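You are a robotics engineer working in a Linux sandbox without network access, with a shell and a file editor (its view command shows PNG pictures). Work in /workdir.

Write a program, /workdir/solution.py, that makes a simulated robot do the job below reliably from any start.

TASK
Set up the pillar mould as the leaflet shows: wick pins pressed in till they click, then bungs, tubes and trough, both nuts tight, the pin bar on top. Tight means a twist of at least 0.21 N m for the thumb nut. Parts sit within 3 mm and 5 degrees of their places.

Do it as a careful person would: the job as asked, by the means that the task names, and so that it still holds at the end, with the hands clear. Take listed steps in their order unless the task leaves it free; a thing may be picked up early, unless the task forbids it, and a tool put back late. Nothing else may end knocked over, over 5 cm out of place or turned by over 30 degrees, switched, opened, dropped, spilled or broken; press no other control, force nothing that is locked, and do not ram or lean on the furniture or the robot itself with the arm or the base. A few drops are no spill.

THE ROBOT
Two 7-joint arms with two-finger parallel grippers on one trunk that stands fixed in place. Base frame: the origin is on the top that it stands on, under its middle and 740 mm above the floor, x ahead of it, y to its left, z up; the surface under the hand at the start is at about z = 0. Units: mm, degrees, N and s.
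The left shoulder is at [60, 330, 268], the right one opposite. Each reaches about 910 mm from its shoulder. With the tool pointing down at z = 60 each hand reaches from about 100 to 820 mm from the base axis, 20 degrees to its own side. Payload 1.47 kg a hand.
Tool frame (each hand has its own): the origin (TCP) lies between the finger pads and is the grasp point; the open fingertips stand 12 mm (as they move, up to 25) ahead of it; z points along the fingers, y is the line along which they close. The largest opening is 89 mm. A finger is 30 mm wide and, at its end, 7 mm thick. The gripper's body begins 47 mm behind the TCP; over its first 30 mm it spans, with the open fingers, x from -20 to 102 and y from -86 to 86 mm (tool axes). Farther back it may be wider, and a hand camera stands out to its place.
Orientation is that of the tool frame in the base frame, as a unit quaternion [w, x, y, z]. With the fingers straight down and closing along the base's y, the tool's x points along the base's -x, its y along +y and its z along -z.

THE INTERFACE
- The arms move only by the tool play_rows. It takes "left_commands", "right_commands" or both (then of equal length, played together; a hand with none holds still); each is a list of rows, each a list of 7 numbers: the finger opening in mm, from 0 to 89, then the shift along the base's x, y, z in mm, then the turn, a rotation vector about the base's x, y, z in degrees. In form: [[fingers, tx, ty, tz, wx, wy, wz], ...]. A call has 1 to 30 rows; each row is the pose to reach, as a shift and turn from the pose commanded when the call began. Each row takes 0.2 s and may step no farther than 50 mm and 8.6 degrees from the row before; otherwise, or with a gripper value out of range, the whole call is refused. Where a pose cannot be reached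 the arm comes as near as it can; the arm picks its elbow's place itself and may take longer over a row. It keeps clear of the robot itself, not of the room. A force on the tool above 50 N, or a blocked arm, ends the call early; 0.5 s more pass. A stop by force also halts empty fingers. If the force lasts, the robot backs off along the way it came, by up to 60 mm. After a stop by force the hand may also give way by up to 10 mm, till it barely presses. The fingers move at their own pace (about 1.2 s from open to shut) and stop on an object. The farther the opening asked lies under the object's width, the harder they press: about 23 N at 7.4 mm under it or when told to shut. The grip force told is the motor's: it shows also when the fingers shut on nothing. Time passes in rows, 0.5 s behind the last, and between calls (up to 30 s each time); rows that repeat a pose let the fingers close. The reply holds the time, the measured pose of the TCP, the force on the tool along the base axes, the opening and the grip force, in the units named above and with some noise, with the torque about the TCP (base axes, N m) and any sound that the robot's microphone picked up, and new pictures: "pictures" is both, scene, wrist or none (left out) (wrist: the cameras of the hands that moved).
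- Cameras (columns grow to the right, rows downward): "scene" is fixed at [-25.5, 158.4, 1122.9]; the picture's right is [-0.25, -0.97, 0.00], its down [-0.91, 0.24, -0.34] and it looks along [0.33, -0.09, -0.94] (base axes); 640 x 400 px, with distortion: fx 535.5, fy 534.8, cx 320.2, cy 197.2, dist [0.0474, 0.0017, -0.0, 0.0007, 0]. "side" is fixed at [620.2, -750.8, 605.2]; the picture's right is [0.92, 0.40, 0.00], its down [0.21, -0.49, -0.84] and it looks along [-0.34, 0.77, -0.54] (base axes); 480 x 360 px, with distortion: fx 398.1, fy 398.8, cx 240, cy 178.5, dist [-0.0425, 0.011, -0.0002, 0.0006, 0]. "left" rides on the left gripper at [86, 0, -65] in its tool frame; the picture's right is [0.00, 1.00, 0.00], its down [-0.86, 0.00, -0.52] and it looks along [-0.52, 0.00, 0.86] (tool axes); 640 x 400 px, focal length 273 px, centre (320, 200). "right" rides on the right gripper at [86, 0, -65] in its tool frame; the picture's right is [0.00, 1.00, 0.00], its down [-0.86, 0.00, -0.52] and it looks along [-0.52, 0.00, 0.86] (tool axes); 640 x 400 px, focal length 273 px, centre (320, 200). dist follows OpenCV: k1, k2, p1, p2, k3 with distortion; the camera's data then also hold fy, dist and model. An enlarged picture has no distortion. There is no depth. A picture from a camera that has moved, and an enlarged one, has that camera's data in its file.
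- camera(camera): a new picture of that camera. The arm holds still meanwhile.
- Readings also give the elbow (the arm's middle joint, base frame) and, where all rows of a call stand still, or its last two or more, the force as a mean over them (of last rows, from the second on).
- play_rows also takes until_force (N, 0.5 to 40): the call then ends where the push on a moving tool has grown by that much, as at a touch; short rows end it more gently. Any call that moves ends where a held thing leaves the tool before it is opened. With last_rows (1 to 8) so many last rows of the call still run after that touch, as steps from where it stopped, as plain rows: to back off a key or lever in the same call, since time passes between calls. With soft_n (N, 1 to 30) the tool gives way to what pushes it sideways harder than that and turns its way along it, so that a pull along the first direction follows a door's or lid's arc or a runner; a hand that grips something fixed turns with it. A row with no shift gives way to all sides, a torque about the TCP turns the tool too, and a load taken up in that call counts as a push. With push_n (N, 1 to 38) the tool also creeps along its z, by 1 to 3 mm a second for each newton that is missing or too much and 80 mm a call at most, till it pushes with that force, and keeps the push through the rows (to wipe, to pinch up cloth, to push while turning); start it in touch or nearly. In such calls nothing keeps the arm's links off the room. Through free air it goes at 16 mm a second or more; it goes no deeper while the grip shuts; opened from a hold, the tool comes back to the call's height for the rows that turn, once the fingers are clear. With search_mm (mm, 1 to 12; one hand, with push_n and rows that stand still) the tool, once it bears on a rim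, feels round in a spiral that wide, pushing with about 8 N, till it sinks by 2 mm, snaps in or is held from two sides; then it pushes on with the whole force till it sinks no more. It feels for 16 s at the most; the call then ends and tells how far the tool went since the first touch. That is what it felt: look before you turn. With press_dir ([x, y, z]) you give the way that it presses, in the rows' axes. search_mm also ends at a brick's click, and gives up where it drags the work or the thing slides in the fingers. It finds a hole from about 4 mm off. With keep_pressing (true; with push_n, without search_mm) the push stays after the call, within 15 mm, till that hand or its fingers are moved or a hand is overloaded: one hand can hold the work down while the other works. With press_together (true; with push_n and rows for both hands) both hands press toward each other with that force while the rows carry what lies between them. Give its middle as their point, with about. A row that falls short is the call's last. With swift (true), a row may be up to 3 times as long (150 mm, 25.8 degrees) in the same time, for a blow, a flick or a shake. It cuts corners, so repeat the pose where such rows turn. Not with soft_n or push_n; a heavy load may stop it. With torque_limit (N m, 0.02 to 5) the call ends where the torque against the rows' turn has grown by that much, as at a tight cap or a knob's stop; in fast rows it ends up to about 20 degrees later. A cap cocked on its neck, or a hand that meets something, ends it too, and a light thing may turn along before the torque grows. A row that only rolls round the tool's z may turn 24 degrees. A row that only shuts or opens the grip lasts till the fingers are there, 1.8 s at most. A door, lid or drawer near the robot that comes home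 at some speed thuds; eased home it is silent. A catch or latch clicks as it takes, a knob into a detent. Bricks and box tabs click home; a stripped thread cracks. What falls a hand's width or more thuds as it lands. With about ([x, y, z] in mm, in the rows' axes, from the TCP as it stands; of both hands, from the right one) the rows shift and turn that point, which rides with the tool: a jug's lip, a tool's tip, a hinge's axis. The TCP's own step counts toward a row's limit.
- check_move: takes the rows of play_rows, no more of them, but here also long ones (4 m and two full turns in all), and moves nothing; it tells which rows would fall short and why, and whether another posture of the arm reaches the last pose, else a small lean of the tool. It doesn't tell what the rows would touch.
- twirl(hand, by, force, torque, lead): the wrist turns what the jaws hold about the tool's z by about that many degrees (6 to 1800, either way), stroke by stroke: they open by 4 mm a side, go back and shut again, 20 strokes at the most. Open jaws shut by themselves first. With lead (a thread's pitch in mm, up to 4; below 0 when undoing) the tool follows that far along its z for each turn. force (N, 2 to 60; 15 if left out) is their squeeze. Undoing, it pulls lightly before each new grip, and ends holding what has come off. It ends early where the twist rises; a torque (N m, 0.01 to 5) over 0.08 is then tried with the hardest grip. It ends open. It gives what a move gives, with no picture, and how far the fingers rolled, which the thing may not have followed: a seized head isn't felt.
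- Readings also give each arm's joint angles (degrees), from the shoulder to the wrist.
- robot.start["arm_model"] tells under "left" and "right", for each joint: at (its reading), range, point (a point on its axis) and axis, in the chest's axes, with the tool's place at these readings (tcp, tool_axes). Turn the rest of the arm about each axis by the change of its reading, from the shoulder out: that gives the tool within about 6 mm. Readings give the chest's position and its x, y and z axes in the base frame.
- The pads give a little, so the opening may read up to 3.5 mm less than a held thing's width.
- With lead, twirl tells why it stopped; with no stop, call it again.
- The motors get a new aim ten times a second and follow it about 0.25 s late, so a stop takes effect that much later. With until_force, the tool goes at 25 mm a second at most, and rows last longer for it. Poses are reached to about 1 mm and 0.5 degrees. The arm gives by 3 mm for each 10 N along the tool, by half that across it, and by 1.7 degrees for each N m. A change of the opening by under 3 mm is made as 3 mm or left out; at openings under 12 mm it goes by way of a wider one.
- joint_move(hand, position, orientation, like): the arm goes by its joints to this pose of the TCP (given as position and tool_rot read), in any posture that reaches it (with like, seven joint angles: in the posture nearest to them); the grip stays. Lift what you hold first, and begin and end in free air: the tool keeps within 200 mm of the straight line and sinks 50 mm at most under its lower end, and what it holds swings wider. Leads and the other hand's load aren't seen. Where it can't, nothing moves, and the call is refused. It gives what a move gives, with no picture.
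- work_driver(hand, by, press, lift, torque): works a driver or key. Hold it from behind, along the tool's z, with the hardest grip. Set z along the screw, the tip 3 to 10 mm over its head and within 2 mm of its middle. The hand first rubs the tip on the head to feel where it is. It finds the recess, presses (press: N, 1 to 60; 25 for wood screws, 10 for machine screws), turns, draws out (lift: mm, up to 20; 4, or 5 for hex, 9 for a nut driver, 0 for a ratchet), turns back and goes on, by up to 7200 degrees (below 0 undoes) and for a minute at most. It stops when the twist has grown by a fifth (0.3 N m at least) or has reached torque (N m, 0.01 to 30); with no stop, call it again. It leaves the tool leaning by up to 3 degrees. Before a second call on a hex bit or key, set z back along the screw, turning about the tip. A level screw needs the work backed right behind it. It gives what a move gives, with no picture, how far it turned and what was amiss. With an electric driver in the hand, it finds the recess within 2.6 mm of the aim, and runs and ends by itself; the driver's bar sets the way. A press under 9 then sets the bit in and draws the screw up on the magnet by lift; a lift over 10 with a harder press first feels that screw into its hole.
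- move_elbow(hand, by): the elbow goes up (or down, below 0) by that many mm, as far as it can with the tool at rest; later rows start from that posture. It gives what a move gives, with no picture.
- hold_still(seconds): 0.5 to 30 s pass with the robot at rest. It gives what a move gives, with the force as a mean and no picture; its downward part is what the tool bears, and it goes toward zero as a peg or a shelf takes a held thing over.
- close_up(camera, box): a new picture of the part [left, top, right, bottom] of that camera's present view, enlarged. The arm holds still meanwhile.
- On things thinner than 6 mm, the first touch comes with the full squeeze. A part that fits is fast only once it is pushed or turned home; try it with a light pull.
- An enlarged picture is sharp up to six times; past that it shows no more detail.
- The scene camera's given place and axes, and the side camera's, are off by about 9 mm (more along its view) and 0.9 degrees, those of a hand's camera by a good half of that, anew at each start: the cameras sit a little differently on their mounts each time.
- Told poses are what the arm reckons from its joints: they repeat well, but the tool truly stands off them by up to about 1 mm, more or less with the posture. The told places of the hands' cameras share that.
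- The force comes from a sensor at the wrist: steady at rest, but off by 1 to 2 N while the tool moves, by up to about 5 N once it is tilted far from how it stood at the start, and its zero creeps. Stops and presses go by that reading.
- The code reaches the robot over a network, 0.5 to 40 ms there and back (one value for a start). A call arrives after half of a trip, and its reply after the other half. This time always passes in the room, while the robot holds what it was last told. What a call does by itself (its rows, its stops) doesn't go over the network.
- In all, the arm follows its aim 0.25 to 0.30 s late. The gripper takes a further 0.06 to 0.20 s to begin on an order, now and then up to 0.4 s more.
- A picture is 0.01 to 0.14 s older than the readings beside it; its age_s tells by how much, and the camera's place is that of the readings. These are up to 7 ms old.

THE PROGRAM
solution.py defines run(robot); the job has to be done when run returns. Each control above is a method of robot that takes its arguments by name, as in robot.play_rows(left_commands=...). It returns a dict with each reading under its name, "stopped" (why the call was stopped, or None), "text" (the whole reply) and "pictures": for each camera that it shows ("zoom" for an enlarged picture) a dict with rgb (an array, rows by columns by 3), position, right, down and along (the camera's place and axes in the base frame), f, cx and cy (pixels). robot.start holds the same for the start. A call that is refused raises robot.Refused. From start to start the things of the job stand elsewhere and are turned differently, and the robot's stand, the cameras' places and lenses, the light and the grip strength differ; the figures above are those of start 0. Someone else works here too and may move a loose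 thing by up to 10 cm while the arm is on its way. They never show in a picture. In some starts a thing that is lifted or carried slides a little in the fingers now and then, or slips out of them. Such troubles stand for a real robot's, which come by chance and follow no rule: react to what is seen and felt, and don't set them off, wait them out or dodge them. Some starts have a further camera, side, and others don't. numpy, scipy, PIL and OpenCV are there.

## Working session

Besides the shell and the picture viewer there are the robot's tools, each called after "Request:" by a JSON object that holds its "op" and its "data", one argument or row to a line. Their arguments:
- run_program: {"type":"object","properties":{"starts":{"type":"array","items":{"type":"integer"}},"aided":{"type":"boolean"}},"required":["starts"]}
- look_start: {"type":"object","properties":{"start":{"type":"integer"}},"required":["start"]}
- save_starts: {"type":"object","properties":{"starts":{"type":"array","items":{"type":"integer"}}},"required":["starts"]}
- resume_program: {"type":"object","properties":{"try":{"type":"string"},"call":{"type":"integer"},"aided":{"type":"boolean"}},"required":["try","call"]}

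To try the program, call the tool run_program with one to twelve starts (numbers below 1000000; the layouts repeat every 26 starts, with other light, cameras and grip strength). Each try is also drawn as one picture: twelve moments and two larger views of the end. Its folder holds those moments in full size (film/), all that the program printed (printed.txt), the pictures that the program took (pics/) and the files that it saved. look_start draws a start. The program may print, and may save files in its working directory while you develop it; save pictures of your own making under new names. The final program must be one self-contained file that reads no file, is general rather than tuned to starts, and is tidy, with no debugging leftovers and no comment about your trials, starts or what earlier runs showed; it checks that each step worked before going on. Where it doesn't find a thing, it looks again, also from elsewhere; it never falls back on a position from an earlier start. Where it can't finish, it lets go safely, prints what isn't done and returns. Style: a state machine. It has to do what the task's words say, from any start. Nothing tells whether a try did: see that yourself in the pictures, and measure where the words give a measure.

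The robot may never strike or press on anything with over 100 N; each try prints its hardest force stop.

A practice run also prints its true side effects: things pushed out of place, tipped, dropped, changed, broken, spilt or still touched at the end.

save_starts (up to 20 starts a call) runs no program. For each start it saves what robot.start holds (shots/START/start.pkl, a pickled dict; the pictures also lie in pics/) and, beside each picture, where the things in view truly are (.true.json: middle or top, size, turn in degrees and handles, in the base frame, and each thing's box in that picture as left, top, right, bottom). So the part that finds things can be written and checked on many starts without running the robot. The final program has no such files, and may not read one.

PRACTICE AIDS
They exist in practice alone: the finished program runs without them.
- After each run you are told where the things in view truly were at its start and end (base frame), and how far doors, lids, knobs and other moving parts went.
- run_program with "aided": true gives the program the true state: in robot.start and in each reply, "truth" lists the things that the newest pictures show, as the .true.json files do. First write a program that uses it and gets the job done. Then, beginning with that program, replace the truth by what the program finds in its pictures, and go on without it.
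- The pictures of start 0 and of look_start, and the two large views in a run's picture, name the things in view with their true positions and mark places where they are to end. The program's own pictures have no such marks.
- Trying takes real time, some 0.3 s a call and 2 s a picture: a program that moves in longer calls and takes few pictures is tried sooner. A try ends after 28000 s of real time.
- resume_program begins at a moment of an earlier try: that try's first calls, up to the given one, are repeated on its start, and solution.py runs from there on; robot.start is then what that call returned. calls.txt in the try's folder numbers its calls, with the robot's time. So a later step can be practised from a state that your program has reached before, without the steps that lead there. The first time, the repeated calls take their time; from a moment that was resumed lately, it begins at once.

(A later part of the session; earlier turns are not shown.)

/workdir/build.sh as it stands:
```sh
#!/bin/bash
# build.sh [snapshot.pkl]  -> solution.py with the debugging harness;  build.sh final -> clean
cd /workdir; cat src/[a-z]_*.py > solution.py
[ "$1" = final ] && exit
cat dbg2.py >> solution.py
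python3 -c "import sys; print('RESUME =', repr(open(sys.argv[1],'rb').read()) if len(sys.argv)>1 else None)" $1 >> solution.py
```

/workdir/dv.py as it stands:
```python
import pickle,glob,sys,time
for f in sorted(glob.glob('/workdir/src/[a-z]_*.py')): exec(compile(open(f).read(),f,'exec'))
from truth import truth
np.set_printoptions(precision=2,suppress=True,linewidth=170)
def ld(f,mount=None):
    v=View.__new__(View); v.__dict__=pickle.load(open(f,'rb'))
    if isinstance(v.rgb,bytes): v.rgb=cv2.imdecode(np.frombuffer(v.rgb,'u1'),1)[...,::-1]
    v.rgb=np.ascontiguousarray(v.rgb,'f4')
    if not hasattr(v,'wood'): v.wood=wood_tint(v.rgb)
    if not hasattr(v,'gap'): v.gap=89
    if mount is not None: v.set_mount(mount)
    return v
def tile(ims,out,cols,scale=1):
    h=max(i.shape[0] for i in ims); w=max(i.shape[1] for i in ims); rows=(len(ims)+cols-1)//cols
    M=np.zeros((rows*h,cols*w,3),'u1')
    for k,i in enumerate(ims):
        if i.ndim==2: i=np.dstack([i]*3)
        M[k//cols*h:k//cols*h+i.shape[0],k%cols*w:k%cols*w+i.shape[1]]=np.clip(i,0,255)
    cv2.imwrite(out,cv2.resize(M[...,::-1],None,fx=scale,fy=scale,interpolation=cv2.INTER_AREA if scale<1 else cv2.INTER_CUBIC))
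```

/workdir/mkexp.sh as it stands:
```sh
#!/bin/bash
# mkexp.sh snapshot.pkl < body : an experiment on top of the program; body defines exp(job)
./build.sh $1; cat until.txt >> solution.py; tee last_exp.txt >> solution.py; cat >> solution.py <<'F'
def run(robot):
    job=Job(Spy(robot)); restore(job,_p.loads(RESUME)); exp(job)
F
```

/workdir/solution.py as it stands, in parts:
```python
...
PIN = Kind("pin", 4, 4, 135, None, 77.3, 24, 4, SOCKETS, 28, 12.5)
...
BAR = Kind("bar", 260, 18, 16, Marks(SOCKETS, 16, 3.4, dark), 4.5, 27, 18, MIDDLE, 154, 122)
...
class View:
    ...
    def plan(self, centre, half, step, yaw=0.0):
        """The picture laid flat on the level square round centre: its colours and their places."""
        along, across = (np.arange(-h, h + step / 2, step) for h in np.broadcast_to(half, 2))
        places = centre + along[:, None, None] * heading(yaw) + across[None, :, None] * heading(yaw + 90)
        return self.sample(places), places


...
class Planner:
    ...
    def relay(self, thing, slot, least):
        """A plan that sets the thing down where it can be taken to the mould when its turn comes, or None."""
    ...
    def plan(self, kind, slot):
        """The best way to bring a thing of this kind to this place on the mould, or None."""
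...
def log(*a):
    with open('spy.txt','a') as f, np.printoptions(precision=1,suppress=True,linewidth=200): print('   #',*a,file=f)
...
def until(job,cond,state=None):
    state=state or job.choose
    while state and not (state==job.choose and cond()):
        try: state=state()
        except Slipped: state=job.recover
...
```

```bash
cd /workdir && cat src/a_geometry.py; cat dbg2.py until.txt inject.txt
```

```text
"""Sets up the pillar mould: pins, bungs, tubes, trough, nuts and pin bar, in that order.

Both hand cameras are calibrated on the mould's sockets, the table is surveyed, and a state
machine then fetches each part, fits it and checks it. Lengths are in mm, angles in degrees.
"""
import re
from collections import Counter
from copy import copy
from dataclasses import dataclass, replace
from functools import partial
from itertools import chain, combinations, cycle, islice, product

import cv2
import numpy as np
from scipy.ndimage import gaussian_filter, maximum_filter
from scipy.optimize import least_squares
from scipy.spatial.distance import cdist
from scipy.spatial.transform import Rotation

UP = np.array([0.0, 0.0, 1.0])
TOOL_DOWN = np.diag([-1.0, 1.0, -1.0])
CAMERA_AT = np.array([86.0, 0.0, -65.0])
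CAMERA_AXES = np.array([[0.0, 1.0, 0.0], [-0.8561, 0.0, -0.5168], [-0.5168, 0.0, 0.8561]])
PICTURE, FOCAL = np.array([640, 400]), 273.0
COLUMNS = np.array([[60.0, 330.0, 0.0], [60.0, -330.0, 0.0]])
CARRY_HEIGHT = 285.0
BACK_WALL, WALL_GAP = 725.0, 22.0    # the wall ahead, and the gap between the table's left edge and the wall there


# ---------------------------------------------------------------- geometry

def turn(vector):
    return Rotation.from_rotvec(vector, degrees=True).as_matrix()


def turn_of(matrix):
    return Rotation.from_matrix(matrix).as_rotvec(degrees=True)


def heading(degrees):
    angle = np.radians(degrees)
    return np.stack([np.cos(angle), np.sin(angle), np.zeros_like(angle)], -1)


def bearing(vector):
    return float(np.degrees(np.arctan2(vector[1], vector[0])))


def wrap(degrees, period=360.0):
    return (degrees + period / 2) % period - period / 2


def at(point, z):
    return np.array([point[0], point[1], z], float)


def apart(a, b):
    return float(np.hypot(a[0] - b[0], a[1] - b[1]))


def unit(vectors):
    return vectors / (np.linalg.norm(vectors, axis=-1, keepdims=True) + 1e-9)


def attitude(yaw, lean=0.0):
    """Fingers down, the camera looking toward yaw; a lean tips the fingers that way too."""
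    return turn([0, 0, yaw]) @ turn([0, -lean, 0]) @ TOOL_DOWN


def poses_between(place, tool, end, end_tool, count=9):
    """Poses along the straight way from one pose to another."""
    twist = turn_of(end_tool @ tool.T)
    return [(place + share * (end - place), turn(share * twist) @ tool) for share in np.linspace(0, 1, count)]


def yaw_of(tool):
    return bearing(tool[:, 1]) - 90


def finger_reach(gap):
    """How far the fingertips stand ahead of the TCP."""
    return float(np.interp(gap, [0, 12, 26, 40, 60, 75, 89], [24.4, 25.3, 25.1, 24.0, 20.9, 17.0, 12.0]))


@dataclass(eq=False)
class Pose:
    """Where something stands: the middle of its foot, and the direction of its length."""
    centre: np.ndarray
    yaw: float = 0.0

    def point(self, along=0.0, z=0.0, across=0.0):
        return self.centre + along * heading(self.yaw) + across * heading(self.yaw + 90) + z * UP


# ---------------------------------------------------------------- the parts

def bright(colours):
    return colours[..., 0].copy()


def dark(colours):
    return -colours[..., 0]


def warm(colours):
    return (colours[..., 0] - colours[..., 2]) / (colours.sum(-1) + 30)


def ruddy(colours):
    return (colours[..., 0] - colours[..., 1]) / (colours.sum(-1) + 30)


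@dataclass(frozen=True)
class Marks:
    """A row of level circles by which a thing is measured; shade falls outward across their rims."""
    places: tuple
    z: float
    radius: float
    shade: object
    rises: tuple = (0.0,)   # how much higher they may stand


@dataclass(frozen=True, eq=False)
class Kind:
    """A thing's size and marks, how it is gripped and where it goes on the mould."""
    name: str
    length: float
    width: float
    height: float
    marks: Marks = None
    tip: float = 0.0        # the fingertips' height over its foot
    opening: float = 0.0    # of the fingers, before the grip
    gap: float = 0.0        # what the fingers read when they hold it
    slots: tuple = ()       # its places along the base
    above: float = 0.0      # the height of its foot just before it meets the mould
    seat: float = 0.0       # the height of its foot when it is home

    @property
    def long(self):
        return self.length > self.width


SOCKETS, STUDS, MIDDLE = (-100.0, -50.0, 0.0, 50.0, 100.0), (-160.0, 160.0), (0.0,)
BASE = Kind("base", 360, 90, 12, Marks(SOCKETS, 22, 5.3, bright))
POST, SOCKET = Kind("post", 15, 15, 126), Kind("socket", 11, 11, 22)
LEAFLET = Kind("leaflet", 425, 24, 0)
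BLOCK = Kind("block", 200, 39, 28, Marks((-80.0, -40.0, 0.0, 40.0, 80.0), 28, 2.7, dark))
PIN = Kind("pin", 4, 4, 135, None, 77.3, 24, 4, SOCKETS, 28, 12.5)
BUNG = Kind("bung", 34, 34, 20, Marks(MIDDLE, 20, 2.25, dark), 8.8, 42, 21, SOCKETS, 152, 12)
TUBE = Kind("tube", 32, 32, 90, Marks(MIDDLE, 90, 14, dark), 67.3, 48, 31, SOCKETS, 156, 16)
TROUGH = Kind("trough", 350, 52, 16, Marks(SOCKETS, 3.8, 11.6, warm), 3.6, 61, 52, MIDDLE, 155, 106)
NUT = Kind("nut", 30, 30, 24, Marks(MIDDLE, 24, 3.7, dark), 12.2, 46, 29, STUDS, 132, 111)
BAR = Kind("bar", 260, 18, 16, Marks(SOCKETS, 16, 3.4, dark), 4.5, 27, 18, MIDDLE, 154, 122)
ORDER = (PIN, BUNG, TUBE, TROUGH, NUT, BAR)
LYING_TUBE = Kind("lying tube", 90, 22, 24)
PIN_FOOT = 6.0
RIMS = {PIN: ((0, 2), (135, 2)), BUNG: ((0, 17), (4, 17), (20, 10.5)), TUBE: ((0, 16), (90, 16)),
        NUT: ((0, 8.2), (12, 14.8), (24, 14.8))}    # the height and radius of the circles that span each round part
FLANGES = Marks(SOCKETS, 16, 17, ruddy, (0.0, 11.0))    # a bung may rest on its socket till the tube pushes it home


@dataclass(eq=False)
class Thing(Pose):
    kind: Kind = None

    def middle(self):
        return self.point(z=self.kind.height / 2)

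    def outline_distance(self, points):
        """How far these points lie outside its footprint."""
        offset = np.asarray(points, float)[..., :2] - self.centre[:2]
        if not self.kind.long:
            return np.linalg.norm(offset, axis=-1) - self.kind.width / 2
        beyond = np.abs(offset @ heading(self.yaw + np.array([0, 90]))[:, :2].T) - [self.kind.length / 2, self.kind.width / 2]
        return np.linalg.norm(np.maximum(beyond, 0), axis=-1) + np.minimum(beyond.max(-1), 0)

    def surface(self):
        """Points on its top and down its sides."""
        length, width, height = self.kind.length, self.kind.width, self.kind.height
        if self.kind.long:
            grid = np.meshgrid(*(np.linspace(-size / 2, size / 2, int(size / 9) + 2) for size in (length, width)))
            return self.point(grid[0].reshape(-1, 1), height, grid[1].reshape(-1, 1))
        ring = width / 2 * heading(np.linspace(0, 360, int(width / 2.5) + 4, endpoint=False))
        return np.vstack([self.point(z=z) + ring for z in np.arange(height, 5, -20)] + [self.point(z=height)])

    def body(self):
        """Points all over it, down to its foot."""
        return np.vstack([self.surface() - share * min(self.kind.height, 20) * UP for share in (0, 0.45, 0.9)])


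@dataclass(eq=False)
class Fallen(Thing):
    """A round part that does not stand upright; its axis runs from its foot to its top."""
    axis: np.ndarray = None
    sure: float = 0.0       # from 0 to 1: how well a pin's point has been told from its foot

    def point(self, along=0.0, z=0.0, across=0.0):
        return self.centre + z * self.axis

    def tilt(self):
        return float(np.degrees(np.arccos(np.clip(self.axis[2], -1, 1))))

    def end_for_end(self):
        return Fallen(self.point(z=self.kind.height), self.yaw + 180, self.kind, -self.axis, self.sure)

    def outline_distance(self, points):
        offset, run = (np.asarray(points, float) - self.centre)[..., :2], self.kind.height * self.axis[:2]
        share = np.clip(offset @ run / (run @ run + 1e-6), 0, 1)
        return np.linalg.norm(offset - share[..., None] * run, axis=-1) - self.kind.width / 2

    def surface(self):
        side = heading(self.yaw + 90)
        ring = heading(np.arange(0, 360, 30.0))[:, :2] @ np.array([side, np.cross(self.axis, side)])
        heights, radii = np.array(RIMS[self.kind]).T
        return np.vstack([self.point(z=z) + np.interp(z, heights, radii) * ring
                          for z in np.linspace(0, self.kind.height, int(self.kind.height / 6) + 2)])

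    body = surface




# ======== debugging harness (not part of the final program)
import pickle as _p, time as _t, traceback as _tb
def log(*a):
    with open('spy.txt','a') as f, np.printoptions(precision=1,suppress=True,linewidth=200): print('   #',*a,file=f)
class Spy:
    def __init__(s,r): s._r=r; s.start=r.start; s.Refused=r.Refused; s.n=0; s.t0=_t.time()
    def __getattr__(s,name):
        f=getattr(s._r,name)
        def g(**k):
            s.n+=1
            try: r=f(**k)
            except Exception as e:
                open('spy.txt','a').write(f'{s.n} {name} REFUSED {e}\n'); raise
            h='left' if 'left_commands' in k or 'left' in (k.get('hand'),k.get('camera')) else 'right'
            extra=[l[:260].replace('the force on the tool changed by as much as was asked; the commanded pose now lies on the row\'s line, as far along as the tool got','TOUCH') for l in r['text'].split('\n') if not l.startswith(('left_','right_','chest','clock','left joints','right joints','head pan','hardest press','stops so far','taken','every row')) and 'of its own' not in l]
            opts=''.join(f' {a[:5]}={b}' for a,b in k.items() if not a.endswith('commands') and a not in('hand','camera','box','position','orientation','like'))
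            s_=f"{s.n} {name[:6]} {h[0]}{opts}"
            if h+'_position' in r and name not in('camera','close_up','check_move'): s_+=f" t{r['clock']} {r[h+'_position']} F{r[h+'_force']} T{r[h+'_wrist_torque']} g{r[h+'_finger_gap']} J{[round(x) for x in r[h+'_joint angles']]}"
            if r.get('truth') and name in('camera','close_up'): _p.dump(r['truth'],open(f't{s.n:04d}.pkl','wb'))
            open('spy.txt','a').write(s_+(f' {extra}' if extra else '')+'\n')
            return r
        return g
_look=Hand.look
def _look2(self,*a,**k):
    v=_look(self,*a,**k); d=dict(v.__dict__); d['rgb']=cv2.imencode('.jpg',v.rgb[...,::-1].astype('u1'),[1,96,cv2.IMWRITE_JPEG_SAMPLING_FACTOR,0x111111])[1].tobytes()
    v.n=self.robot.n; _p.dump(d,open(f'v{v.n:04d}.pkl','wb')); return v
Hand.look=_look2
def _fmt(p): return None if p is None else f'({p.centre[0]:.1f} {p.centre[1]:.1f} {p.centre[2]:.0f} {p.yaw:.1f})'
_fm=find_marks
def find_marks(view,pose,marks,slack):
    f=_fm(view,pose,marks,slack)
    _p.dump((pose.centre,pose.yaw,(marks.places,marks.z,marks.radius,marks.shade.__name__),slack),open(f'm{view.n:04d}.pkl','wb'))
    log('marks',view.n,f'r{marks.radius}',' '.join('%d:%.1f,%.1f'%(a,*(c-pose.point(a))[:2]) for a,c in f) or 'NONE'); return f
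_se=search
def search(kind,views,*a):
    t=_t.time(); f=_se(kind,views,*a); log('search',kind.name,views[0].n,' '.join(_fmt(p) for p in f[:7]) or 'NONE'); return f
_lo=locate
def locate(kind,views,centre,half,st):
    f=_lo(kind,views,centre,half,st); log('NOTE' if half<100 or not f else '','locate',kind.name,[v.n for v in views],' '.join('%.0f,%.0f,%.0f/%.0f'%(*t.middle(),t.tilt() if isinstance(t,Fallen) else 0) for t in f[:3]) or 'NONE'); return f
_pt=pointedness
def pointedness(v,e,o):
    r=_pt(v,e,o); _p.dump((e,o),open(f'e{v.n:04d}.pkl','wb')); log('NOTE pt',v.n,'%.1f'%r); return r
def _trace(name):
    f=getattr(Job,name)
    def g(self,*a,**k):
        r=f(self,*a,**k); P=self.plan
        if name=='choose' and r and P: log('PLAN',P.thing.kind.name,self.slot,P.hand.name,_fmt(P.thing),'lean',P.lean,'yaw %.0f %.0f room %.1f'%(P.yaw,P.end_yaw,P.room),'spot',_fmt(P.spot),'real %.0f'%(_t.time()-self.robot.t0),type(P).__name__,'end %.0f'%P.end_lean,'low',getattr(P,'height',None))
        if name=='lift': log('hold',self.hold.centre,'%.2f'%self.hold.yaw)
        if name=='has_slid' and r: log('NOTE slid')
        if name=='reseat': log('NOTE reseat',self.slot,r.__name__)
        if name=='sound_out_pin': log('NOTE out %.1f'%np.linalg.norm(self.hold.centre))
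        if name=='calibrate': log('mount',a[0].mount,_fmt(self.room.base),self.room.edge)
        if name in STATES:
            log('>',name,'->',getattr(r,'__name__',r))
            _p.dump(self.snapshot(getattr(r,'__name__',None)),open(f's{self.robot.n:04d}.pkl','wb'))
        return r
    g.__name__=name; setattr(Job,name,g)
STATES=[n for n in 'survey choose approach grasp lift set_down slide carry feed insert roll_over tighten let_go check inspect look_again recover reseat hunt take_up stand shove tell_ends'.split() if hasattr(Job,n)]
for _n in STATES+['has_slid','press_tip','sound_out_pin','calibrate']:
    if hasattr(Job,_n): _trace(_n)
def _snap(self,state):
    R=self.room; T=lambda t: None if t is None else (t.centre,t.yaw,t.kind.name if hasattr(t,'kind') else None,getattr(t,'axis',None),getattr(t,"sure",0.0))
    return dict(state=state,base=T(R.base),block=T(R.block),leaflet=T(R.leaflet),edge=R.edge,loose=[T(t) for t in R.loose],fitted=[(k.name,s) for k,s in R.fitted],
                hands=[(h.mount,h.wood,h.opening,h in self.parked) for h in self.hands])
Job.snapshot=_snap
def restore(job,d):
    K={k.name:k for k in (BASE,BLOCK,LEAFLET)+ORDER}; R=job.room
    T=lambda t: None if t is None else Fallen(t[0],t[1],K[t[2]],*t[3:]) if len(t)>3 and t[3] is not None else Thing(t[0],t[1],K.get(t[2],LEAFLET))
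    R.base,R.block,R.leaflet,R.edge=T(d['base']),T(d['block']),T(d['leaflet']),d['edge']; R.loose=[T(t) for t in d['loose']]; R.fitted={(K[k],s) for k,s in d['fitted']}
    job.ear.home=sum(k is PIN for k,s in R.fitted)
    for h,(m,w,o,p) in zip(job.hands,d['hands']):
        h.mount,h.wood,h.opening=m,w,o
        if p: job.parked.add(h)
def run(robot):
    job=Job(Spy(robot))
    if RESUME:
        restore(job,_p.loads(RESUME)); job.survey=lambda: job.choose
    job.run(); log('END real %.0f'%(_t.time()-job.robot.t0))

_follow=Hand.follow
def _follow2(self,reply,place,tool,straight=True):
    way=place-self.aim; r=_follow(self,reply,place,tool,straight)
    if r: open('miss.txt','a').write(' '.join('%.2f'%x for x in (self.robot.n,self.side,straight,*way,*(self.place-place),*place))+'\n')
    return r
Hand.follow=_follow2
def until(job,cond,state=None):
    state=state or job.choose
    while state and not (state==job.choose and cond()):
        try: state=state()
        except Slipped: state=job.recover
import os
START=int(os.getcwd().split('start')[-1]); _rng=np.random.default_rng(START+SEED); DOOM=[None]; CLOCK=[0]
_read=Hand.read
def _read2(self,reply):
    CLOCK[0]=reply['clock']; _read(self,reply)
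Hand.read=_read2
_lift=Job.lift
def lift(self):
    left=RATES.get(START,{}); k=self.kind.name; DOOM[0]=None
    if _rng.random()<left.get(k,0): DOOM[0]=CLOCK[0]+6; left[k]*=0.5
    return _lift(self)
Job.lift=lift
def _doomed(name):
    f=getattr(Hand,name)
    def g(self,*a,**k):
        if self.loaded and DOOM[0] and (CLOCK[0]>DOOM[0] or name=='swing'):
            DOOM[0]=None
            if name=='swing': self.move(self.aim+_rng.uniform(0.1,0.85)*(a[0]-self.aim))
            log('NOTE inject'); self.grip(self.gap+8); raise Slipped
        return f(self,*a,**k)
    setattr(Hand,name,g)
for _n in ('move','swing'): _doomed(_n)
_grip=Hand.grip
def _grip2(self,o):
    DOOM[0]=None; _grip(self,o)
Hand.grip=_grip2
_count=Job.count
def _count2(self,step,most):
    if step.startswith('fitting') and _t.time()-self.robot.t0>CAP: raise Stuck('harness time cap')
    _count(self,step,most)
Job.count=_count2
def exp(job): job.run()
```

```bash
cd /workdir && cat t7.py && ls runs | tail -20 && ./brief.sh 054_start124 | cut -c1-200 | head -70
```

```text
from dv import *
class FR:
    def __init__(s,st): s.start=st
def room_of(s):
    T=truth(s); st=pickle.load(open(f'shots/{s}/start.pkl','rb')); J=Job(FR(st)); R=J.room
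    P=lambda t,k,z=0: Thing(at(t['centre'],z),t['yaw']%180,k)
    R.base=P(T['base'][0],BASE); by=R.base.centre[1]
    R.edge=525 if by<-50 else 625 if by<40 else 725 if by<140 else 825
    R.leaflet=Thing(np.array([max(R.base.centre[0]+175,max(t['centre'][0] for k in('tube','bung','nut') for t in T.get(k,[]) if abs(t['centre'][1]-by)<230 or k=='x' ) +30 if False else 0),by,0]),90,LEAFLET)
    for k in (BUNG,TUBE,TROUGH,BAR,NUT): R.loose+=[P(t,k) for t in T.get(k.name,[])]
    pins=np.array([t['centre'] for t in T['pin']]); yaw=T['pin'][0]['yaw']%180; al=(pins-pins[0])@heading(yaw)
    c=pins[0]+heading(yaw)*(al.max()-80); R.block=Thing(at(c,0),yaw,BLOCK)
    R.loose+=[Thing(R.block.point(a,6),yaw,PIN) for a in BLOCK.marks.places]
    return J
for s in map(int,sys.argv[1:]):
    J=room_of(s); R=J.room; out=[]; t=time.time()
    for k in ORDER:
        o=''
        for slot in sorted(k.slots,key=TURNS.get(k)):
            for _ in range(5):
                if not any(x.kind is k for x in R.loose): R.fitted.add((k,slot)); break
                p=J.planner.make_room(k) or J.planner.plan(k,slot)
                if not p: o+=' FAIL'+str([x.centre[:2] for x in R.loose if x.kind is k]); R.fitted.add((k,slot)); break
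                o+=' '+(p.thing.kind.name.upper() if p.thing.kind is not k else '')+p.hand.name[0]+(f'{p.lean:+.0f}' if p.lean else '')+(f'/{p.room:.0f}' if p.room<10 else '')
                th=p.thing; R.loose.remove(th)
                if p.spot: R.loose.append(p.spot); o+=f'>{apart(p.spot.centre,th.centre):.0f}'
                else: R.fitted.add((k,slot)); break
        out.append(k.name[:2]+':'+o)
    print(s,'|'.join(out),'%.0fs'%(time.time()-t),flush=True)
051_start92
051_start94
051_start95
051_start97
052_start81
053_start81
054_start104
054_start105
054_start106
054_start108
054_start109
054_start110
054_start113
054_start115
054_start117
054_start119
054_start122
054_start124
055_start115
056_start115
== 054_start124
61: pin -100 l (327 239) T122.0 T122.2 T113.3 {out 101.3} T114.6 ppp SNAP@95
98: bar 100 r (429 -28) RELAY LEFT@114 no-bar@120 no-bar@129 {locate bar [129, 132, 135] 409,-28,8/0}
135: pin 100 l (315 277) T121.8 T121.7 T113.2 {out 101.2} T121.6 T122.8 T120.3 ppp SNAP@176
179: pin -50 l (302 315) T119.9 ppp SNAP@204
207: pin 50 l (288 352) T121.5 T121.3 T113.3 {out 101.3} T123.1 T123.2 T123.2 T121.8 T122.0 T123.0 T113.2 {out 101.2} T123.0 T114.6 ppp SNAP@266
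269: pin 0 l (275 390) T115.1 pppp SNAP@295
298: bung -100 l (449 178) {locate bung [325, 328, 331] 473,236,10/0}
331: bung -100 l (473 236) THUD@354
357: bung -50 l (392 266) THUD@380
383: bung 0 l (476 312)
408: bung 50 l (410 360) THUD@431
434: bung 100 l (100 205) lean-30 RELAY T36.0
460: bung 100 l (145 89) [approach->choose]
466: bung 100 l (148 88)
492: bar 100 r (409 -28) RELAY nomark@502 no-bar@507 no-bar@516 {locate bar [516, 519, 522] 409,-28,8/0}
522: bar 100 r (409 -28) RELAY [approach->choose]
526: bar 100 r (410 -12) RELAY [approach->choose]
530: bar 100 r (408 -29) RELAY nomark@538 no-bar@543 no-bar@552 {locate bar [552, 555, 558] 408,-26,8/0}
558: bar 100 l (408 -26) RELAY nomark@568 no-bar@574 no-bar@583 {locate bar [583, 586, 589] 408,-26,8/0}
589: bar 100 l (408 -26) RELAY nomark@599 no-bar@605 no-bar@614 {locate bar [614, 617, 620] 408,-26,8/0}
620: bar 100 r (408 -26) lean-15 RELAY nomark@628 no-bar@633 no-bar@642 {locate bar [642, 645, 648] 408,-26,8/0}
648: bar 100 r (408 -26) lean-15 RELAY nomark@656 no-bar@661 no-bar@670 {locate bar [670, 673, 676] 408,-26,8/0}
676: bar 100 l (408 -26) lean-15 RELAY nomark@686 no-bar@692 no-bar@701 {locate bar [701, 704, 707] 408,-26,8/0}
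707: bar 100 l (408 -26) lean-15 RELAY nomark@717 no-bar@723 no-bar@732 {locate bar [732, 735, 738] 408,-26,8/0}
738: bar 100 r (408 -26) lean15 RELAY nomark@746 no-bar@751 no-bar@760 {locate bar [760, 763, 766] 408,-26,8/0}
766: bar 100 r (408 -26) lean15 RELAY nomark@774 no-bar@778 no-bar@787 {locate bar [787, 790, 793] 408,-26,8/0}
793: bar 100 l (408 -26) lean15 RELAY [approach->choose]
799: bar 100 r (409 -13) RELAY [approach->choose]
805: bar 100 l (407 -30) lean15 RELAY T45.6 no-bar@825 no-bar@834 {locate bar [834, 837, 840] 408,-26,8/0}
840: bar 100 l (408 -26) lean15 RELAY nomark@850 no-bar@856 no-bar@865 {locate bar [865, 868, 871] 408,-26,8/0}
871: tube 100 r (345 -307) T108.4
897: tube 50 r (90 -48) lean-15 RELAY T92.5
922: tube 50 l (135 -59) [approach->choose]
930: tube 50 l (134 -59) LEFT@942 {locate tube [963, 967, 970] 107,-149,49/0 72,-79,18/89}
970: tube 50 l (28 -90) lean-45 RELAY T71.1 {locate tube [1005, 1008, 1011] 442,246,45/0}
1011: tube 50 l (442 246) T107.8
1037: tube 0 r (102 -151) lean-15 RELAY nomark@1052 T92.5
1064: tube 0 l (132 -84) [approach->choose]
1072: tube 0 l (132 -84) LEFT@1084 {locate tube [1105, 1109, 1113] 129,-217,45/0 153,-195,16/91 146,-221,67/0}
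1113: tube 0 r (111 -178) lean35 RELAY REFUSED@1127 T83.3 {locate tube [1155, 1159, 1162] 133,-83,45/0}
1162: tube 0 l (133 -83) T108.2
1192: tube -50 r (129 -216) lean15 RELAY T93.0
1219: tube -50 r (134 -84) [approach->choose]
1222: tube -50 r (133 -84) T109.0
1246: tube -100 r (260 -331) lean-15 RELAY T92.3
1271: tube -100 r (312 -323) [approach->choose]
1277: tube -100 r (311 -322) T108.2
1302: trough 0 l (228 23) LEFT@1318 {locate trough [1335, 1338, 1341] 227,25,8/0 272,10,114/0}
1341: trough 0 l (227 25) T131.7
1365: nut -160 r (121 28) T161.2 p w155 w152 w150 w154!
1403: nut 160 r (205 -410) lean-15 RELAY T37.7
1429: nut 160 r (283 -446) nomark@1451 no-base@1454 T159.2 w156 w154 w150 w154! END real 4536
```

```bash
cd /workdir && ls runs/054_start124*/s01[23]*.pkl && (timeout 280 python3 t7.py 0 1 2 3 4 5 6 7 8 9 10 11 12 > o1.txt 2>&1 &) ; (cd /workdir; timeout 280 python3 t7.py 13 14 15 16 17 18 19 20 21 22 23 24 25 > o2.txt 2>&1); sleep 20; cat o1.txt o2.txt
```

```text
runs/054_start124/s0135.pkl
0 pi: l l-15 l-15 l-15 l-15|bu: l l l l l-30/10>145 l|tu: l r r r r-15>105 r|tr: l|nu:|ba: l 10s
1 pi: r r r-15 l-30 l-30|bu: r r l l l|tu: r r r r-15>93 r r-15>75 r|tr: r|nu: r r|ba: r 12s
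2 pi: BARl>13 l l l l l|bu: l l l l l+15>107 l|tu: l l l r r|tr: l|nu:|ba: l 5s
3 pi: l l l l l|bu: l l l l+30>139 l l-15>52 l|tu: BARl/3>106 l l l r r|tr: l-15|nu:|ba: l 10s
4 pi: r-15 l-30 l-30 r-30 l-30|bu: r l l l l+30>126 l|tu: r r r r-15>57 r r-15>71 r|tr: r|nu:|ba: r 16s
5 pi: l l l l l|bu: l l l l l-15>88 l|tu: l l r r r|tr: l|nu:|ba: l 5s
6 pi: BARl>20 l l l l l|bu: l l l l-30>147 l l-30>129 l|tu: l l l r l|tr: l/10|nu:|ba: l 6s
7 pi: r r r l-15 l-15|bu: r l l l-30>91 r l-15>36 l|tu: r r r r r-15>87 r|tr: r|nu:|ba: r/9 10s
8 pi: BARl>23 l+15 l+15 l+15 l+15/10 l+15|bu: l l l l l+30/8>247 l|tu: r r r r r-15>96 r|tr: l|nu:|ba: l 13s
9 pi: l l l l l|bu: l l l l-15>68 l l-15>131 l|tu: l r r r r|tr: l|nu:|ba: l 5s
10 pi: l l l l l-15|bu: l l l l+15>109 l l+30>148 l|tu: l r r r r-15>91 r|tr: l|nu:|ba: r 9s
11 pi: TROUGHl/7>10 l l l l l|bu: l l l l+30>189 l l+30/5>211 l|tu: r r r r r-15>108 r|tr: l|nu:|ba: l/7 8s
12 pi: l l l-15 l-15 l-15|bu: l l l l l-15/9>72 l|tu: l r r r r+15>130 r|tr: r/9|nu:|ba: r/9 5s
13 pi: TROUGHl/7>17 l l l l l|bu: l l l l+15>218 l l-15/6>31 l|tu: l l l r r+15>121 r|tr: l|nu:|ba: l 10s
14 pi: l l l l l|bu: l l l l+30>148 l l-30>124 l|tu: TROUGHl/4>15 l r r r r|tr: l|nu:|ba: l 14s
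15 pi: r r r-15 l-30/8 l+30|bu: r r l l l-15>84 l|tu: BARr/3>107 r r r r r-15>110 r|tr: r|nu:|ba: r 13s
16 pi: l l l l l-15|bu: l l l+30>281 l l-30>144 l l-15>61 l|tu: l l r r r+30>151 l|tr: l/8|nu:|ba: l-15/9 12s
17 pi: BARl>10 l l l l-15 l-15|bu: l l l+30>144 l l+30>146 l l-15>105 l|tu: l l l r r|tr: l|nu:|ba: l 11s
18 pi: TROUGHl-15/8>80 l l l l l|bu: l l l l l-15>106 l|tu: l l r r-15>58 l r-15>89 l|tr: l|nu:|ba: l/8 7s
19 pi: l l l l l-15|bu: r l l r/9 l-30>91 r|tu: r r r r-30/6>157 r r+30/10>160 r|tr: r|nu:|ba: r 11s
20 pi: BARr>9 l l l l l|bu: l l l l l+30>126 l|tu: l r r-15>74 l r+15>131 r r-15>54 r|tr: l|nu:|ba: r 9s
21 pi: l+15/10 l-15/7 l+15 l+30 l-30/9|bu: l l l l l|tu: r r r r FAIL[array([ 539., -219.])]|tr: l|nu:|ba: r/10 12s
22 pi: r l-15 l-15 l-15 l-15|bu: l l l l-30>210 l l-15>89 l|tu: r r r r r-30>146 r|tr: r|nu:|ba: r 11s
23 pi: l l l l l|bu: l l l l-30>148 l l+30/6>162 l|tu: r r r r-15>69 r r+15>125 r|tr: l|nu:|ba: l 9s
24 pi: l l l l l-15|bu: l l l l l+30>172 l|tu: l l l r r|tr: l-15|nu:|ba: l 8s
25 pi: l l l l l|bu: l l l-30>177 l l-15>389 l l+30>43 l|tu: r r r r-15>89 r r+15>231 r|tr: l|nu:|ba: r 12s
```

```bash
cd /workdir && ./mkexp.sh runs/054_start124/s0135.pkl <<'EOF'
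def exp(job):
    bar=job.found=next(t for t in job.room.loose if t.kind is BAR)
    job.slot=100; job.kind=BAR
    job.plan=job.planner.relay(bar,0.0,2.0); job.hand=job.plan.hand
    until(job,lambda: True,job.approach)
    until(job,lambda: sum(k is PIN for k,s in job.room.fitted)>=3)
    log('END real %.0f'%(_t.time()-job.robot.t0))
EOF
python3 -m py_compile solution.py && echo ok; grep -n "^135" runs/054_start124/calls.txt | cut -c1-200; grep -n "^135" runs/054_start124/spy.txt | cut -c1-200
```

```text
ok
135:135 220.4 s close_up
1350:1350 2293.2 s play_rows
1351:1351 2294.8 s play_rows
1352:1352 2294.8 s close_up
1353:1353 2296.0 s play_rows
1354:1354 2297.7 s play_rows
1355:1355 2298.4 s play_rows
1356:1356 2298.4 s close_up
1357:1357 2298.5 s close_up
1358:1358 2299.8 s play_rows
1359:1359 2304.6 s play_rows
191:135 close_ r
1922:1350 play_r l until=4.0 t2290.7 [229.9, 25.4, 55.9] F[-0.5, 0.3, -0.1] T[-0.05, -0.04, 0.0] g61.2 J[59, -3, 2, 154, 0, 29, -31]
1923:1351 play_r l until=3 t2293.2 [230.0, 25.3, 25.6] F[-0.4, 0.4, 0.0] T[-0.07, -0.02, 0.0] g61.2 J[58, 3, 2, 154, -1, 23, -30]
1924:1352 play_r l t2294.8 [229.9, 25.3, 25.7] F[-0.6, 0.5, 1.7] T[0.24, -0.01, 0.02] g51.9 J[58, 3, 2, 154, -1, 23, -30]
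1926:1353 close_ l
1928:1354 play_r l t2296.0 [230.0, 25.1, 55.7] F[-0.2, 0.2, -2.4] T[-0.05, -0.01, -0.01] g51.9 J[58, -3, 3, 154, 0, 29, -31]
1929:1355 play_r l t2297.7 [229.0, 26.0, 284.0] F[-0.5, 0.0, -2.5] T[-0.01, -0.04, -0.01] g51.9 J[59, -25, 2, 132, 0, 73, -31]
1932:1356 play_r l t2298.4 [208.6, 11.5, 284.8] F[-0.2, 0.3, -2.2] T[-0.06, -0.01, -0.02] g51.9 J[61, -25, 4, 131, 2, 73, -30]
1933:1357 close_ l
1935:1358 close_ l
1938:1359 play_r l t2299.8 [333.8, 2.0, 285.2] F[-0.4, 0.1, -2.4] T[-0.03, -0.03, -0.01] g51.9 J[55, -10, -4, 118, -1, 72, -44]
```

Request:
{"op": "resume_program", "data": {
  "try": "054_start124",
  "call": 135
}}

```text
start 124: the program ran to its end; ended at 448 s after 132 calls; force stops 0; side effects: none; picture: runs/057_start124/film.png
truly, at the start (base frame, mm): mould base middle [334.0, 2.0, 63.0], turned -94.0 degrees; bung middle [409.0, 358.0, 10.0], turned 116.0 degrees; mould tube middle [91.0, -49.0, 45.0], turned 120.0 degrees; bung middle [478.0, 312.0, 10.0], turned 56.0 degrees; mould tube middle [129.0, -215.0, 45.0], turned -116.0 degrees; bung middle [392.0, 266.0, 10.0], turned 38.0 degrees; mould tube middle [103.0, -152.0, 45.0], turned 137.0 degrees; bung middle [97.0, 207.0, 10.0], turned 14.0 degrees; mould tube middle [344.0, -308.0, 45.0], turned -94.0 degrees; bung middle [448.0, 180.0, 10.0], turned -82.0 degrees; mould tube middle [258.0, -332.0, 45.0], turned -176.0 degrees; pouring trough middle [229.0, 22.0, 8.0], turned -91.0 degrees; pin bar middle [428.0, -28.0, 8.0], turned -94.0 degrees; wick pin middle [274.0, 388.0, 74.0], turned 109.0 degrees; wick pin middle [287.0, 350.0, 74.0], turned 109.0 degrees; wick pin middle [303.0, 312.0, 74.0], turned 109.0 degrees
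truly, at the end (base frame, mm): mould base middle [334.0, 2.0, 63.0], turned -94.0 degrees; bung middle [409.0, 358.0, 10.0], turned 116.0 degrees; mould tube middle [91.0, -49.0, 45.0], turned 120.0 degrees; bung middle [478.0, 312.0, 10.0], turned 56.0 degrees; mould tube middle [129.0, -215.0, 45.0], turned -116.0 degrees; bung middle [392.0, 266.0, 10.0], turned 38.0 degrees; mould tube middle [103.0, -152.0, 45.0], turned 137.0 degrees; bung middle [97.0, 207.0, 10.0], turned 14.0 degrees; mould tube middle [344.0, -308.0, 45.0], turned -94.0 degrees; bung middle [448.0, 180.0, 10.0], turned -82.0 degrees; mould tube middle [258.0, -332.0, 45.0], turned -176.0 degrees; pouring trough middle [229.0, 22.0, 8.0], turned -91.0 degrees; pin bar middle [437.0, -31.0, 8.0], turned -94.0 degrees; wick pin middle [274.0, 389.0, 74.0], turned 109.0 degrees; wick pin middle [287.0, 350.0, 74.0], turned 109.0 degrees; wick pin middle [330.0, -48.0, 80.0], turned 83.0 degrees
The bar slipped out of the fingers.
```

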